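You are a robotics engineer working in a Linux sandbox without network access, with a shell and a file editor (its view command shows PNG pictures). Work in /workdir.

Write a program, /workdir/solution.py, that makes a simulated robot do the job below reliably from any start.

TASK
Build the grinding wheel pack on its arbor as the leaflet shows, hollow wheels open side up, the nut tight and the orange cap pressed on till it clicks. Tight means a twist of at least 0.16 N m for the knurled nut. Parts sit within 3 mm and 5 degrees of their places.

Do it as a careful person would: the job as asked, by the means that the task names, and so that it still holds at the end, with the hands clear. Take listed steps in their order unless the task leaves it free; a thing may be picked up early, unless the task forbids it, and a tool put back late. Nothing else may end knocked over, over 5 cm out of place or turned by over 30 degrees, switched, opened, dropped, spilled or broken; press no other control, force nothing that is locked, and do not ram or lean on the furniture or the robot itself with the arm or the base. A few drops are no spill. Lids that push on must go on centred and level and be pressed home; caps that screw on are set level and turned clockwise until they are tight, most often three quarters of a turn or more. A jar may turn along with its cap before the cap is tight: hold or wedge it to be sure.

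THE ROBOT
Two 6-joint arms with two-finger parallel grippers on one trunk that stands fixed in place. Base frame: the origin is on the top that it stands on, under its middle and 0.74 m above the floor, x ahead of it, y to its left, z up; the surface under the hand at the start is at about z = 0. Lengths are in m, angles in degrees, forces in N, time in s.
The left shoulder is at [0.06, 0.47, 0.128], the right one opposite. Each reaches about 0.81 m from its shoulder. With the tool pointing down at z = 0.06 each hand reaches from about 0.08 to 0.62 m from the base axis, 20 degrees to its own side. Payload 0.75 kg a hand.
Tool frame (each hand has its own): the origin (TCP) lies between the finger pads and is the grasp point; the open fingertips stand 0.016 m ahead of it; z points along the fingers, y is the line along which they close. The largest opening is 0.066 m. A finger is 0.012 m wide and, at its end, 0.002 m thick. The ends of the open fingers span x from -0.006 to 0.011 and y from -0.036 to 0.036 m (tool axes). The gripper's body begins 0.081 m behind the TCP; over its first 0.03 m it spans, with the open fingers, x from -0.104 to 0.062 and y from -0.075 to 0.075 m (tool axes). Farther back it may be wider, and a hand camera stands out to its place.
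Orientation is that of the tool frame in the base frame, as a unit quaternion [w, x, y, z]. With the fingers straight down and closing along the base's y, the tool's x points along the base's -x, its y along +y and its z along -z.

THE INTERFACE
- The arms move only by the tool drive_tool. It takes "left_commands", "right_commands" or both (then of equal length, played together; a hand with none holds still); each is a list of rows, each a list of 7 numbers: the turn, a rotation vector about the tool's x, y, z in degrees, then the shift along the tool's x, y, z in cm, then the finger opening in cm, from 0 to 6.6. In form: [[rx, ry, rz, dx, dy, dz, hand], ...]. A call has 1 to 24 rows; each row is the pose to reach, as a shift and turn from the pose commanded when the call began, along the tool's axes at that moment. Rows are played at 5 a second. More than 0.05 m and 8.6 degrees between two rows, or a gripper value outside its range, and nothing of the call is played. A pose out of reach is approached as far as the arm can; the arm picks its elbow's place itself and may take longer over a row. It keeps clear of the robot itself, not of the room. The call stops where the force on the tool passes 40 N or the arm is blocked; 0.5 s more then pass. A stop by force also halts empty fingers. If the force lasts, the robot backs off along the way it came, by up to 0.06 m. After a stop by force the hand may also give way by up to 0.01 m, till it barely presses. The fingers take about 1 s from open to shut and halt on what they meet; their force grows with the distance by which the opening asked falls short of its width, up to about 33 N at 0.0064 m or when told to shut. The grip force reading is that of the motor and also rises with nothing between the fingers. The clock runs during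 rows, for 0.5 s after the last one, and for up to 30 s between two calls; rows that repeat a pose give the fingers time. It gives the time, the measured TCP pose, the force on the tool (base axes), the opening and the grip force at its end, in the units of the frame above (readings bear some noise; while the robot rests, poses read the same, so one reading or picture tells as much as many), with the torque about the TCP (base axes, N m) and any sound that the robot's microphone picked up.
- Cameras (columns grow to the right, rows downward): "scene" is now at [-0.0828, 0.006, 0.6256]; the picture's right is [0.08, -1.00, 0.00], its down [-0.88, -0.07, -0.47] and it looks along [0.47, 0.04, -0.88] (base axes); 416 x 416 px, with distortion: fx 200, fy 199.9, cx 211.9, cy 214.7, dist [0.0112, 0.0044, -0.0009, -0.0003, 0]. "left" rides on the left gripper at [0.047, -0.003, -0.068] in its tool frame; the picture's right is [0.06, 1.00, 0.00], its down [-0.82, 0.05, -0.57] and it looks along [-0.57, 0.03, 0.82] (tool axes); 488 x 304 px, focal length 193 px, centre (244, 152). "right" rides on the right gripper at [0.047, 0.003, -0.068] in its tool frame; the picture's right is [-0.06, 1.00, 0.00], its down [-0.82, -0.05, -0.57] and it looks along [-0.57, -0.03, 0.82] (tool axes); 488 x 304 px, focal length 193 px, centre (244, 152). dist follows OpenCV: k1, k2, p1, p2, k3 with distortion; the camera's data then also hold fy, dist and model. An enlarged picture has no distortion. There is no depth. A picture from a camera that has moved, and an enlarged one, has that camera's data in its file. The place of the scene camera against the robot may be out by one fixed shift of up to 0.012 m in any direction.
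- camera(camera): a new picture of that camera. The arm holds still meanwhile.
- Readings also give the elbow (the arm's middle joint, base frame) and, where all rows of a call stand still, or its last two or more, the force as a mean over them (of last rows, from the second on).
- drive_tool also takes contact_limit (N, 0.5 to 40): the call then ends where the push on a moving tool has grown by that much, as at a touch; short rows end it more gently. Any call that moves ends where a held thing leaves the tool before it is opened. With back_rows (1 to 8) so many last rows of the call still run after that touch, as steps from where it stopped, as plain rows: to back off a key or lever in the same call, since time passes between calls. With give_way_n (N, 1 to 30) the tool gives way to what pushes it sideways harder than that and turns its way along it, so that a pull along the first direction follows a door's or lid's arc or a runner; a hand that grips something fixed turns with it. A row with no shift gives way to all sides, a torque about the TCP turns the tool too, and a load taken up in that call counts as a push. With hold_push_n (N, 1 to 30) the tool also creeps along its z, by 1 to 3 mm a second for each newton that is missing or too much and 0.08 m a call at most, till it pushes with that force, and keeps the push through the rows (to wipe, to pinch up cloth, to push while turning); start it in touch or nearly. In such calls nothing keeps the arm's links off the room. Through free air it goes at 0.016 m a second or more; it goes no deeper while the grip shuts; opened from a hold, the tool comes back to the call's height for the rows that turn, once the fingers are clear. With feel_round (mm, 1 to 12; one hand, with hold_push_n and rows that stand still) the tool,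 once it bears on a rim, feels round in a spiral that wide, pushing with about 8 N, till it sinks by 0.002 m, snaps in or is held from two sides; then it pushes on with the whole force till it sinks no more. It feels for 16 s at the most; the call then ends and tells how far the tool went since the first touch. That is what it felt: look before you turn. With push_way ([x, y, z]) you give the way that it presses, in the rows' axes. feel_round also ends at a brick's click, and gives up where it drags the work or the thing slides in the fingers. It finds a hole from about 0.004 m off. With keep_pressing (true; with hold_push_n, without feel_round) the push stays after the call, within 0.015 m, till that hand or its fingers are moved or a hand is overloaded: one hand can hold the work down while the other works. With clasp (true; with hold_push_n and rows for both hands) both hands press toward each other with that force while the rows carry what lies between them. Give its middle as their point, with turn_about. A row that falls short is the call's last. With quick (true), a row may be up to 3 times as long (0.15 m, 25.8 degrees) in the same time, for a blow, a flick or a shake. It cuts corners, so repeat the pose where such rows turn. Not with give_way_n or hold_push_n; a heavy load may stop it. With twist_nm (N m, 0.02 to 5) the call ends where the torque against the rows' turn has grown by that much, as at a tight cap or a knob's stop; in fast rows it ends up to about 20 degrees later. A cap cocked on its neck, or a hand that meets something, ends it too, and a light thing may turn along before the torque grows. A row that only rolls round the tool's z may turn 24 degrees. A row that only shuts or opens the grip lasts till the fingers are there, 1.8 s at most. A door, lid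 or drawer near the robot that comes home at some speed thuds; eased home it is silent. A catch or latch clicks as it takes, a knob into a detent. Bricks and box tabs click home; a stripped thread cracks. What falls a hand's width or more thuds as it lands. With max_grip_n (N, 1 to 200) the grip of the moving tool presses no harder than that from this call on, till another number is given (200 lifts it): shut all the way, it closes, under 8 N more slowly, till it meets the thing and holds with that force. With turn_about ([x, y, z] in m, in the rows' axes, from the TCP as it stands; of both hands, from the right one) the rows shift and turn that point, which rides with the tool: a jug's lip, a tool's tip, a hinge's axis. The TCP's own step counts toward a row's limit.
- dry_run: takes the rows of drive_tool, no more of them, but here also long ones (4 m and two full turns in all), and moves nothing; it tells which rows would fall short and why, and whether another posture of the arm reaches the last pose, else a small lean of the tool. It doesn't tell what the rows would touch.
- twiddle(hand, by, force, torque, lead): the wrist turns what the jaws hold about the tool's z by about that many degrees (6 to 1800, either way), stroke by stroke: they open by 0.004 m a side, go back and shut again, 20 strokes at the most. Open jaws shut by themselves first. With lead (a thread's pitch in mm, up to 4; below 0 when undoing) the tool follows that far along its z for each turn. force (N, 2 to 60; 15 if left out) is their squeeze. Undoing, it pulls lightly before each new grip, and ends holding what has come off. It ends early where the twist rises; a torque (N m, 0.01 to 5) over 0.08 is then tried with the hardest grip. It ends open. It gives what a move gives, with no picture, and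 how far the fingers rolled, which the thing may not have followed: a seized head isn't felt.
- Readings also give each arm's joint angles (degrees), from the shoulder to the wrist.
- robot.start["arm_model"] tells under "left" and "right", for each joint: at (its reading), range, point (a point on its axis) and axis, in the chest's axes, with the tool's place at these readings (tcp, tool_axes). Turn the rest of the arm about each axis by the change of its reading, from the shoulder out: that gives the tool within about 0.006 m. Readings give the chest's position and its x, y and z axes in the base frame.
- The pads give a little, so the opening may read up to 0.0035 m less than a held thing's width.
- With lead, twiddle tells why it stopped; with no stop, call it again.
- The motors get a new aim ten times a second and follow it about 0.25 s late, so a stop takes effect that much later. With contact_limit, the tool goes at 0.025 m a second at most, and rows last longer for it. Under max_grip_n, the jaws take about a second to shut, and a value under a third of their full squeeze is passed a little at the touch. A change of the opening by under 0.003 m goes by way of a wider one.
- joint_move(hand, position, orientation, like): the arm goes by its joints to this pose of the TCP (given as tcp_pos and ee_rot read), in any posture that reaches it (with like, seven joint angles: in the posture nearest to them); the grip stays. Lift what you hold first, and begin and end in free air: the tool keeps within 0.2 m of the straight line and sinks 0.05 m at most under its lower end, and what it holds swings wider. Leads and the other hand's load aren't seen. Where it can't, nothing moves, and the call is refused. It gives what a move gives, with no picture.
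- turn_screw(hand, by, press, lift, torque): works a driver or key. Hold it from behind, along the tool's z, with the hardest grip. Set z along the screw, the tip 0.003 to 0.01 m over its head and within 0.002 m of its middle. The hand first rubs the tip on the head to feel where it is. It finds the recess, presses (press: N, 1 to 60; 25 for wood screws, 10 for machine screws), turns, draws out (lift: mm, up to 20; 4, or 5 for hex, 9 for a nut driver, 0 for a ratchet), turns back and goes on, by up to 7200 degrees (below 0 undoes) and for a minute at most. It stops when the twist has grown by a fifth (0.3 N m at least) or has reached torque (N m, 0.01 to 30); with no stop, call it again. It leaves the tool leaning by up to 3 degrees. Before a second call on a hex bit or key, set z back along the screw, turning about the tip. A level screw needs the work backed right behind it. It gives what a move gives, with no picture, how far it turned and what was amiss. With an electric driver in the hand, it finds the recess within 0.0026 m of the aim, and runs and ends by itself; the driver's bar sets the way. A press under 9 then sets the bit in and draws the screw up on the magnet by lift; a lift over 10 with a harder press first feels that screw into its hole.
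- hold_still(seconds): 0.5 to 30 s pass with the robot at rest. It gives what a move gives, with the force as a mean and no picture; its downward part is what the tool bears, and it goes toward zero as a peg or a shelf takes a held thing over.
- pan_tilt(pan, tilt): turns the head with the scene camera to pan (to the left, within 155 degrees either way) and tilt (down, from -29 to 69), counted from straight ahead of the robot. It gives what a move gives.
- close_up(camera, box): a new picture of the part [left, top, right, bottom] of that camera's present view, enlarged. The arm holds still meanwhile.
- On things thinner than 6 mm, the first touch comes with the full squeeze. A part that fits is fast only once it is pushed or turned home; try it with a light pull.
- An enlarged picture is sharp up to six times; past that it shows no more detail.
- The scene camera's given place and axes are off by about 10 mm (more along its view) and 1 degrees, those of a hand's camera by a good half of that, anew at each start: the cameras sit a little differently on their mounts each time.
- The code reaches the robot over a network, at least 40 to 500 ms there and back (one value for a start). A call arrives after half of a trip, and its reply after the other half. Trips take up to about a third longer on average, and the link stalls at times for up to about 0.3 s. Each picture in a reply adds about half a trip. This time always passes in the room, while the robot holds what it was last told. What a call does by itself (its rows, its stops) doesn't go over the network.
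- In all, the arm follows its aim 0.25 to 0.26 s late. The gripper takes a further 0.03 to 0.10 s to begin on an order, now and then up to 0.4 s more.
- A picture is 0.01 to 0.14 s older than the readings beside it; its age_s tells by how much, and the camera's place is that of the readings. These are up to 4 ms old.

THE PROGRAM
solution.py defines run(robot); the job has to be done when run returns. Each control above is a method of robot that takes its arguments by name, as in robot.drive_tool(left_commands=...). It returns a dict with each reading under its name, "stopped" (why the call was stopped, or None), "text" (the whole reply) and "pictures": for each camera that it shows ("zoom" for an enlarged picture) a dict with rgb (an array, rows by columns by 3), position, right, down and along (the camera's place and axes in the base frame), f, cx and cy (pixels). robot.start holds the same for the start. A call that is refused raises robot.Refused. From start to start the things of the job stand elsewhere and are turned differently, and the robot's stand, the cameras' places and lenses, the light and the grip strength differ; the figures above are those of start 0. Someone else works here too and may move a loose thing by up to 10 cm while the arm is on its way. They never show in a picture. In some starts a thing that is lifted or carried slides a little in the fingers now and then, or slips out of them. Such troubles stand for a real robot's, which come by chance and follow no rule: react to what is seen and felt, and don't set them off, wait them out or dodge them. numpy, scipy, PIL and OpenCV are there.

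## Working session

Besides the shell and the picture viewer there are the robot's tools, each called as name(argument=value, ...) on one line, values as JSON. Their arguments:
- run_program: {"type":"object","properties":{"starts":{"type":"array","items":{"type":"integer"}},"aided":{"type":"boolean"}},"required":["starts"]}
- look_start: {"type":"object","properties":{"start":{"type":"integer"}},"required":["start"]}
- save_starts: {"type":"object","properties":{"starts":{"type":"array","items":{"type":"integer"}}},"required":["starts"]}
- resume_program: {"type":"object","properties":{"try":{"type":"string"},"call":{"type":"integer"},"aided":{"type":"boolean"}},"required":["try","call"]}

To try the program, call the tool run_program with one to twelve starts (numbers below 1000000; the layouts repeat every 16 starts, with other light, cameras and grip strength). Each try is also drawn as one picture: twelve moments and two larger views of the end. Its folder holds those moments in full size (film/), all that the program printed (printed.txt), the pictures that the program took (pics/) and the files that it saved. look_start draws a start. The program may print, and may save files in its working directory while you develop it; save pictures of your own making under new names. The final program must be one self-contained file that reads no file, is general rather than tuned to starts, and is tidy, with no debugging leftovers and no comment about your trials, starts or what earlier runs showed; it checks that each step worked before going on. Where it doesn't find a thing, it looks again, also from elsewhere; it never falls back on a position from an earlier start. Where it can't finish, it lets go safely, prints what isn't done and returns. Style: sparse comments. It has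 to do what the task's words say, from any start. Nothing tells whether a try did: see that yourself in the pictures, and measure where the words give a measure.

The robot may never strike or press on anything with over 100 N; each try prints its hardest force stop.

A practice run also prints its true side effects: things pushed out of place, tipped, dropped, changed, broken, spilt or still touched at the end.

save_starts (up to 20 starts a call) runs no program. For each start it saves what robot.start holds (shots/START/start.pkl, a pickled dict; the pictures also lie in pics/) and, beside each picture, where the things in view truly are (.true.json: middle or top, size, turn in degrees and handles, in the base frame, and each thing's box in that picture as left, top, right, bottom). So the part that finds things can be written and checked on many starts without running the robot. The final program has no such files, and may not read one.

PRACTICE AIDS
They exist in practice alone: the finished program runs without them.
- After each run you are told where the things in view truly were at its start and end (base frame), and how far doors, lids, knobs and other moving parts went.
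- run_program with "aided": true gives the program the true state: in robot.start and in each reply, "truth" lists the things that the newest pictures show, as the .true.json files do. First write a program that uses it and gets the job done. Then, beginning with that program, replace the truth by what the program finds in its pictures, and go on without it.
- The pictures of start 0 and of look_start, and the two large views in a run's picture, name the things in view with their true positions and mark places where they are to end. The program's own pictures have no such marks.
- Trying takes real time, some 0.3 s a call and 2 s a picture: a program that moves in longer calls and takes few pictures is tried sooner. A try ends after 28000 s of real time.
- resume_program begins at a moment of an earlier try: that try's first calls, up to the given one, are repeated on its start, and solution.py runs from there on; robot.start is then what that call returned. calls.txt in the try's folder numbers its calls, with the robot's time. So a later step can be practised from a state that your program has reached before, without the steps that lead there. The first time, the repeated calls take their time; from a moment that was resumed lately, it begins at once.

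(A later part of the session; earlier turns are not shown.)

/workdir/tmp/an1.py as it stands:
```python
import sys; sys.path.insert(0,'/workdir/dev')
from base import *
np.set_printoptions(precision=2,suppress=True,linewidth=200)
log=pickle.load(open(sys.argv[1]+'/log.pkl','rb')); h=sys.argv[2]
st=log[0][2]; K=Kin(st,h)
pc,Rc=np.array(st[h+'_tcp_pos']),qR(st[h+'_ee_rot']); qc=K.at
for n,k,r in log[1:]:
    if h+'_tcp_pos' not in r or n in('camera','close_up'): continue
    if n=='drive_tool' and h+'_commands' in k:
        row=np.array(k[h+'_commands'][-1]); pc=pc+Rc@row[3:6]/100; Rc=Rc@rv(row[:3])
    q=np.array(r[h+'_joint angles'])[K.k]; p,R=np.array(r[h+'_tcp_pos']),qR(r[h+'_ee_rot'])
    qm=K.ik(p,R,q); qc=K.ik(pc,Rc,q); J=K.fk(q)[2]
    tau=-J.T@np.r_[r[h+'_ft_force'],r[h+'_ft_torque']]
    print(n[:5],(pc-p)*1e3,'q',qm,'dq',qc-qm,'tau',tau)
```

View /workdir/tmp/a.png

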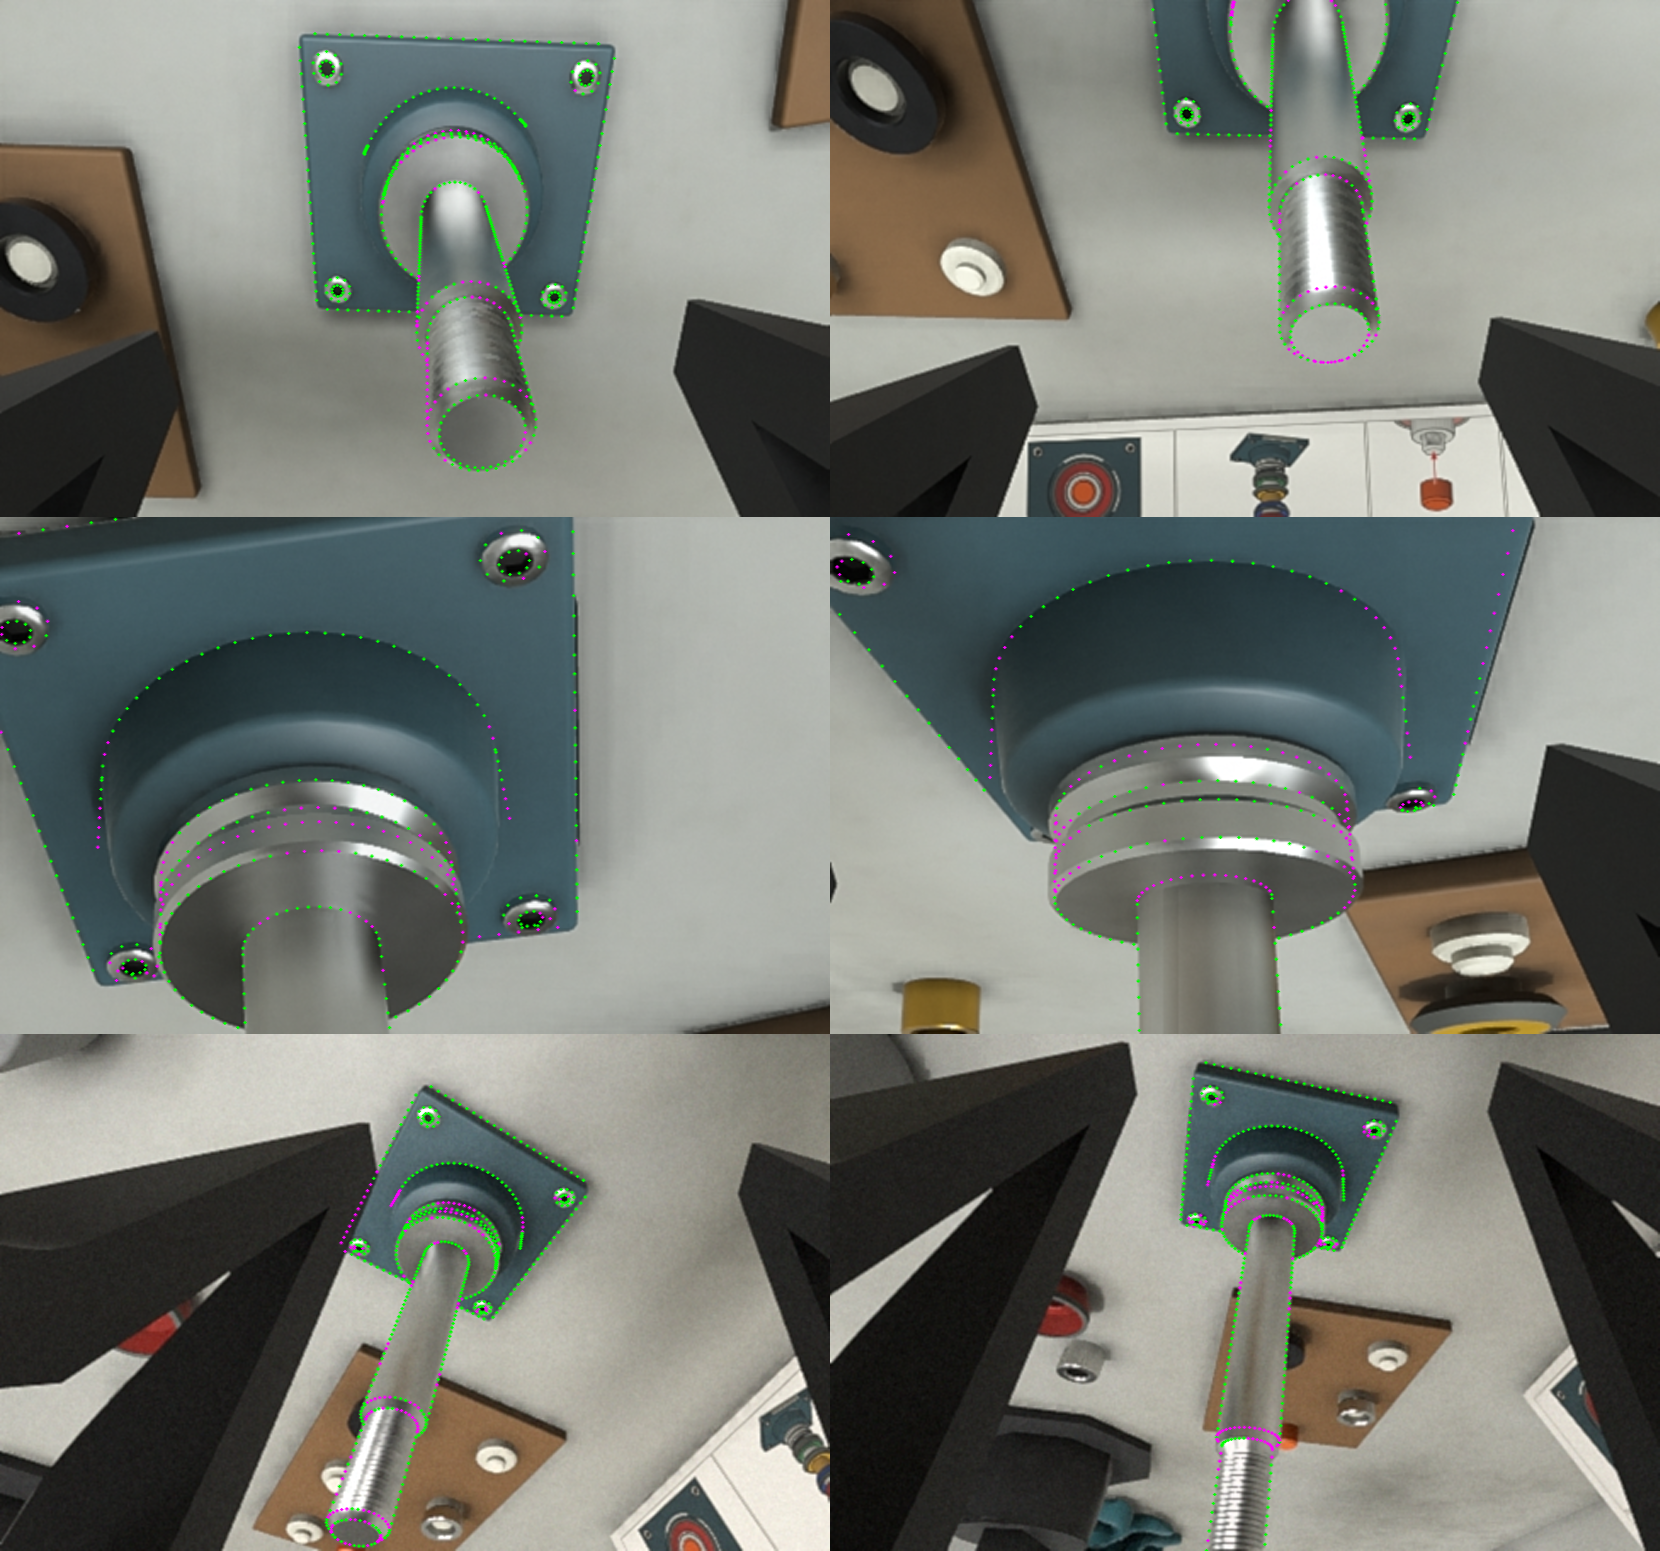

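```bash
cd /workdir
python3 tmp/an1.py runs/005_start1 right | cut -c1-200 | sed 's/tau.*//' | awk 'NR>12' | grep -v hold
```

```text
drive [0.6 1.  1.8] q [ 77.01  24.49  52.87  -0.49 102.88  76.77] dq [-0.27  0.2  -0.68  0.54  0.25 -0.03] 
drive [-0.4 -2.4  7.9] q [76.95 24.45 59.92 -0.39 96.48 76.77] dq [-0.2  -1.12  0.25  0.43  0.02 -0.04] 
drive [0.7 1.5 0.7] q [ 77.01  24.41  52.77  -0.49 103.05  76.76] dq [-0.26  0.27 -0.58  0.54  0.07 -0.03] 
drive [-0.6 -2.1  6.9] q [76.92 24.41 59.79 -0.39 96.65 76.74] dq [-0.17 -1.08  0.39  0.43 -0.15 -0.01] 
drive [0.5 1.4 2.4] q [ 76.94  24.37  53.17  -0.38 102.72  76.72] dq [-0.2   0.31 -0.97  0.42  0.41  0.01] 
drive [-0.3 -1.5  8.4] q [76.95 24.31 60.24 -0.41 96.41 76.77] dq [-0.2  -0.98 -0.06  0.46  0.09 -0.04] 
drive [0.7 1.8 2.3] q [ 77.    24.24  53.37  -0.49 102.63  76.76] dq [-0.26  0.45 -1.18  0.54  0.5  -0.02] 
drive [-0.5 -2.3  5.5] q [76.95 24.18 59.89 -0.42 96.42 76.76] dq [-0.2  -0.85  0.29  0.47  0.08 -0.04] 
drive [0.6 1.1 1.2] q [ 76.96  24.52  52.69  -0.38 103.05  76.74] dq [-0.22  0.16 -0.5   0.42  0.08 -0.01] 
drive [-0.4 -2.7  7.7] q [77.   24.5  59.8  -0.5  96.52 76.81] dq [-0.26 -1.17  0.38  0.55 -0.02 -0.08] 
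drive [0.7 1.  1.4] q [ 77.03  24.5   52.76  -0.49 102.97  76.78] dq [-0.28  0.18 -0.57  0.54  0.16 -0.04] 
drive [-0.  -0.2 -1. ] q [ 76.96  24.73  52.52  -0.46 102.88  76.72] dq [-0.22 -0.23  0.56  0.51 -0.45  0.01] 
drive [-0.3 -1.4 -0.4] q [ 76.94  24.63  53.37  -0.41 101.9   76.72] dq [-0.19 -0.31  0.58  0.46 -0.16  0.02] 
drive [-0.4 -1.5  2.3] q [ 76.92  24.7   54.39  -0.37 101.18  76.71] dq [-0.17 -0.53  0.41  0.42 -0.13  0.03] 
drive [-0.4 -2.1  2.7] q [ 76.93  24.68  55.07  -0.37 100.51  76.73] dq [-0.19 -0.67  0.55  0.42 -0.14  0.  ] 
drive [-0.5 -2.3  3.8] q [76.94 24.65 55.91 -0.4  99.81 76.73] dq [-0.19 -0.78  0.51  0.45 -0.1  -0.  ] 
drive [-0.5 -2.1  6.3] q [76.96 24.68 56.93 -0.48 99.1  76.75] dq [-0.22 -0.94  0.28  0.52 -0.04 -0.02] 
drive [-0.6 -2.5  6.3] q [76.96 24.68 57.52 -0.48 98.52 76.76] dq [-0.22 -1.05  0.46  0.52 -0.11 -0.03] 
drive [-0.9 -2.8  5.7] q [76.93 24.59 58.12 -0.45 97.89 76.73] dq [-0.18 -1.07  0.61  0.5  -0.13  0.  ] 
drive [-0.9 -3.1  6. ] q [76.93 24.56 58.8  -0.45 97.24 76.74] dq [-0.19 -1.14  0.66  0.49 -0.11 -0.01] 
drive [-0.8 -2.6  7.8] q [76.92 24.62 59.63 -0.41 96.71 76.73] dq [-0.17 -1.29  0.54  0.46 -0.21 -0.01] 
drive [-0.4 -1.8 10.8] q [76.96 24.59 59.67 -0.47 96.92 76.78] dq [-0.22 -1.18 -0.21  0.51  0.21 -0.05] 
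drive [-0.1 -0.3 11.9] q [76.95 24.57 59.35 -0.43 97.62 76.76] dq [-0.2  -1.06 -0.62  0.48  0.14 -0.03] 
drive [-0.2 -0.5 10.4] q [76.96 24.54 58.53 -0.49 98.22 76.76] dq [-0.22 -0.92 -0.56  0.54  0.18 -0.03] 
drive [-0.2 -0.3 11.3] q [76.96 24.56 58.1  -0.49 98.64 76.75] dq [-0.21 -0.82 -0.89  0.54  0.42 -0.02] 
drive [-0.   0.4 10.1] q [76.96 24.52 57.35 -0.49 99.42 76.75] dq [-0.22 -0.65 -0.93  0.54  0.29 -0.02] 
drive [-0.  -0.1  7.5] q [ 76.94  24.56  56.19  -0.42 100.2   76.74] dq [-0.2  -0.55 -0.57  0.46  0.17 -0.  ] 
drive [0.1 0.9 6.7] q [ 76.93  24.47  55.61  -0.42 100.88  76.71] dq [-0.18 -0.31 -0.81  0.47  0.17  0.02] 
drive [0.3 0.5 3.7] q [ 76.98  24.53  54.35  -0.45 101.72  76.75] dq [-0.23 -0.2  -0.4   0.5   0.01 -0.02] 
drive [0.3 0.6 2. ] q [ 76.95  24.55  53.39  -0.4  102.43  76.73] dq [-0.2  -0.05 -0.31  0.45 -0.01  0.  ] 
drive [0.4 1.  0.6] q [ 76.94  24.6   52.45  -0.38 103.21  76.72] dq [-0.19  0.09 -0.26  0.42 -0.08  0.02] 
drive [-1.8  1.3  1.1] q [ 77.47  34.43  35.91  -0.41 110.04  77.19] dq [ 0.06 -0.01 -0.21  0.46 -0.15  0.33] 
drive [ 2.6 -4.7  8.4] q [ 77.42  26.18  51.42  -0.53 103.34  77.16] dq [-0.67 -1.5   0.78  0.58 -0.21 -0.43] 
drive [-1.1  1.3  1. ] q [ 77.6   34.34  36.05  -0.53 109.97  77.28] dq [-0.06  0.08 -0.34  0.58 -0.08  0.25] 
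drive [ 2.1 -4.3  7.3] q [ 77.3   26.2   51.18  -0.42 103.59  77.07] dq [-0.55 -1.51  1.02  0.46 -0.46 -0.34] 
drive [ 2.3 -0.3  6.6] q [ 77.31  26.06  51.26  -0.44 103.75  77.07] dq [-0.48 -0.55 -0.4   0.49 -0.11 -0.25] 
drive [1.9 1.3 0.8] q [ 77.32  26.04  50.15  -0.49 104.05  77.06] dq [-0.41  0.32 -0.68  0.54  0.13 -0.16] 
drive [1.3 1.4 0.8] q [ 77.29  27.05  48.49  -0.4  104.84  77.05] dq [-0.3   0.17 -0.45  0.45 -0.1  -0.07] 
drive [0.5 1.5 0.6] q [ 77.31  27.84  47.15  -0.49 105.26  77.04] dq [-0.23  0.29 -0.6   0.54  0.08  0.02] 
drive [-0.1  1.1  0.9] q [ 77.33  28.89  45.44  -0.5  105.91  77.05] dq [-0.17  0.16 -0.45  0.54  0.06  0.09] 
drive [-0.6  1.8  0.6] q [ 77.33  29.69  44.03  -0.5  106.52  77.05] dq [-0.1   0.33 -0.68  0.55  0.12  0.17] 
drive [-0.9 -2.1  1.6] q [ 77.31  29.78  44.08  -0.47 106.27  77.04] dq [-0.16 -0.72  0.91  0.52 -0.3   0.1 ] 
drive [-0.7 -4.2  9.3] q [ 77.3   29.86  45.48  -0.45 105.74  77.04] dq [-0.23 -1.73  1.07  0.49 -0.4   0.02] 
drive [-0.1 -4.1  9.2] q [ 77.29  28.87  47.13  -0.45 105.08  77.04] dq [-0.29 -1.64  0.92  0.49 -0.34 -0.06] 
drive [ 0.8 -4.   8.5] q [ 77.31  27.94  48.54  -0.44 104.59  77.06] dq [-0.4  -1.58  0.93  0.49 -0.42 -0.16] 
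drive [ 1.5 -4.   8.1] q [ 77.36  27.03  49.97  -0.56 104.05  77.09] dq [-0.53 -1.52  0.89  0.6  -0.41 -0.27] 
drive [ 1.9 -3.7  8.3] q [ 77.31  25.95  51.77  -0.53 103.22  77.05] dq [-0.56 -1.27  0.43  0.58 -0.09 -0.32] 
drive [-1.6 -2.6  6.8] q [ 80.42  24.34  54.09  -0.48 102.54  80.18] dq [-0.08 -1.27  0.69  0.52 -0.38  0.15] 
drive [2.3 0.5 0.8] q [ 77.23  24.58  52.52  -0.49 103.14  77.09] dq [-0.48  0.11 -0.33  0.54 -0.01 -0.36] 
drive [-1.7 -3.1  8.2] q [ 80.42  24.4   54.27  -0.48 102.3   80.18] dq [-0.08 -1.33  0.52  0.52 -0.15  0.15] 
drive [2.7 0.7 1.4] q [ 77.27  24.46  52.83  -0.49 102.95  77.14] dq [-0.52  0.22 -0.63  0.54  0.18 -0.4 ] 
```

```bash
cd /workdir && ls -la . dev tmp runs && cat solution.py
```

```text
.:
total 40
drwxr-xr-x  8 agent agent 4096 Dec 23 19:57 .
drwxr-xr-x 22 root  root  4096 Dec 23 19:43 ..
drwxr-xr-x  3 agent agent 4096 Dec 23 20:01 dev
drwxr-xr-x  2 agent agent 4096 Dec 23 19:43 pics
drwxr-xr-x  9 agent agent 4096 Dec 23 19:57 runs
drwxr-xr-x 18 agent agent 4096 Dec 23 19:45 shots
-rw-r--r--  1 agent agent 1688 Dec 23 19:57 solution.py
drwxr-xr-x  3 agent agent 4096 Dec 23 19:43 start0
drwxr-xr-x  2 agent agent 4096 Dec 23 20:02 tmp

dev:
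total 40
drwxr-xr-x 3 agent agent  4096 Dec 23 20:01 .
drwxr-xr-x 8 agent agent  4096 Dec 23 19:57 ..
drwxr-xr-x 2 agent agent  4096 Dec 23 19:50 __pycache__
-rw-r--r-- 1 agent agent  1490 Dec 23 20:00 a_geo.py
-rw-r--r-- 1 agent agent 10432 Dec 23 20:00 b_fit.py
-rw-r--r-- 1 agent agent  2702 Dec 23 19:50 base.py
-rw-r--r-- 1 agent agent   824 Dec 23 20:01 c_models.py
-rw-r--r-- 1 agent agent  2981 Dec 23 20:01 tools.py

runs:
total 36
drwxr-xr-x 9 agent agent 4096 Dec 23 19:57 .
drwxr-xr-x 8 agent agent 4096 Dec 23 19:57 ..
drwxr-xr-x 3 agent agent 4096 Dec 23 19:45 002_start1
drwxr-xr-x 4 agent agent 4096 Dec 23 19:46 003_start1
drwxr-xr-x 4 agent agent 4096 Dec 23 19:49 004_start1
drwxr-xr-x 4 agent agent 4096 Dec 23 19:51 005_start1
drwxr-xr-x 4 agent agent 4096 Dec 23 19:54 006_start11
drwxr-xr-x 4 agent agent 4096 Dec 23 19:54 006_start4
drwxr-xr-x 4 agent agent 4096 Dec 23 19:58 007_start4

tmp:
total 15356
drwxr-xr-x 2 agent agent    4096 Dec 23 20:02 .
drwxr-xr-x 8 agent agent    4096 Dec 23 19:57 ..
-rw-r--r-- 1 agent agent 2804336 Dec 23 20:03 a.png
-rw-r--r-- 1 agent agent     756 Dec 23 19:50 an1.py
-rw-r--r-- 1 agent agent     651 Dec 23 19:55 an2.py
-rw-r--r-- 1 agent agent    1783 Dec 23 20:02 arb.py
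-rw-r--r-- 1 agent agent    1131 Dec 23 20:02 arb2.py
-rw-r--r-- 1 agent agent 1869852 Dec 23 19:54 b.png
-rw-r--r-- 1 agent agent     317 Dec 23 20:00 fing.py
-rw-r--r-- 1 agent agent    3451 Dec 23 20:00 fing2.py
-rw-r--r-- 1 agent agent 2614615 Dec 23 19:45 m0.png
-rw-r--r-- 1 agent agent 2862663 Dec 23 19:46 m1.png
-rw-r--r-- 1 agent agent 2821684 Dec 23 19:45 m2.png
-rw-r--r-- 1 agent agent 2696692 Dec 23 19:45 m3.png
-rw-r--r-- 1 agent agent     785 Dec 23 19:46 mk.py
-rw-r--r-- 1 agent agent    1053 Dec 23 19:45 mont.py
-rw-r--r-- 1 agent agent    2239 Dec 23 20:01 prof.py
import sys,os; sys.path.insert(0,'/workdir/dev')
from base import *
sys.stdout=open('out.txt','w')
def zoom(b,h,P,rad):
    c=b.call('camera',camera=h)['pictures'][h]
    d=np.array(P)-c['position']; z=d@c['along']; u=c['cx']+c['f']*(d@c['right'])/z; v=c['cy']+c['f']*(d@c['down'])/z
    r=min(150,c['f']*rad/z); v=np.clip(v,r,304-r); u=np.clip(u,1.6*r,488-1.6*r)
    b.call('close_up',camera=h,box=[int(u-1.6*r),int(v-r),int(u+1.6*r),int(v+r)])
def run(robot):
    b=Bot(robot)
    A=np.array([0.207,-0.012,0])
    for h,sg in (('right',-1),('left',1)):
        o='right' if h=='left' else 'left'
        b.goto(o,[0.3,-sg*0.42,0.25],down(0),it=1)
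        for op in (6.6,4,2,0):
            b.goto(h,[0.3,sg*0.42,0.25],down(0),it=1)
            b.rel(h,np.zeros(3),op=op,hold=3)
            b.call('close_up',camera=h,box=[104,70,384,244])
        b.rel(h,np.zeros(3),op=6.6)
        for yaw,pit,d in [(0,0,[0,0,0.22]),(0,0,[0,0,0.19]),(0,0,[0.03,0,0.19]),(45,0,[0,0,0.19]),(80,0,[0,0,0.19]),(0,0,[0,0,0.19]),(-45,0,[0,0,0.19]),(-80,0,[0,0,0.19]),(0,0,[0,0,0.19]),(0,20,[0,0,0.2]),(0,-20,[0,0,0.2]),(0,0,[0,0,0.28])]:
            b.goto(h,A+d,down(yaw,pit))
            zoom(b,h,A+[0,0,0.11],0.06)
        b.goto(h,A+[0,sg*0.1,0.22],down(0),it=1)
        for yaw,pit,d in [(-sg*60,0,[0,sg*0.1,0.17]),(-sg*80,-10,[0,sg*0.12,0.13]),(-sg*80,-30,[0,sg*0.08,0.1]),(-sg*80,-40,[0,sg*0.05,0.07])]:
            b.goto(h,A+d,down(yaw,pit))
            zoom(b,h,A+[0,0,0.08],0.1)
            zoom(b,h,A+[0,0,0.03],0.04)
            zoom(b,h,A+[0,0,0.14],0.03)
        b.goto(h,A+[0,sg*0.15,0.2],down(-sg*80),it=1)
        b.goto(h,[0.3,sg*0.42,0.25],down(0),it=1)
    b.save(); sys.stdout.flush()
```

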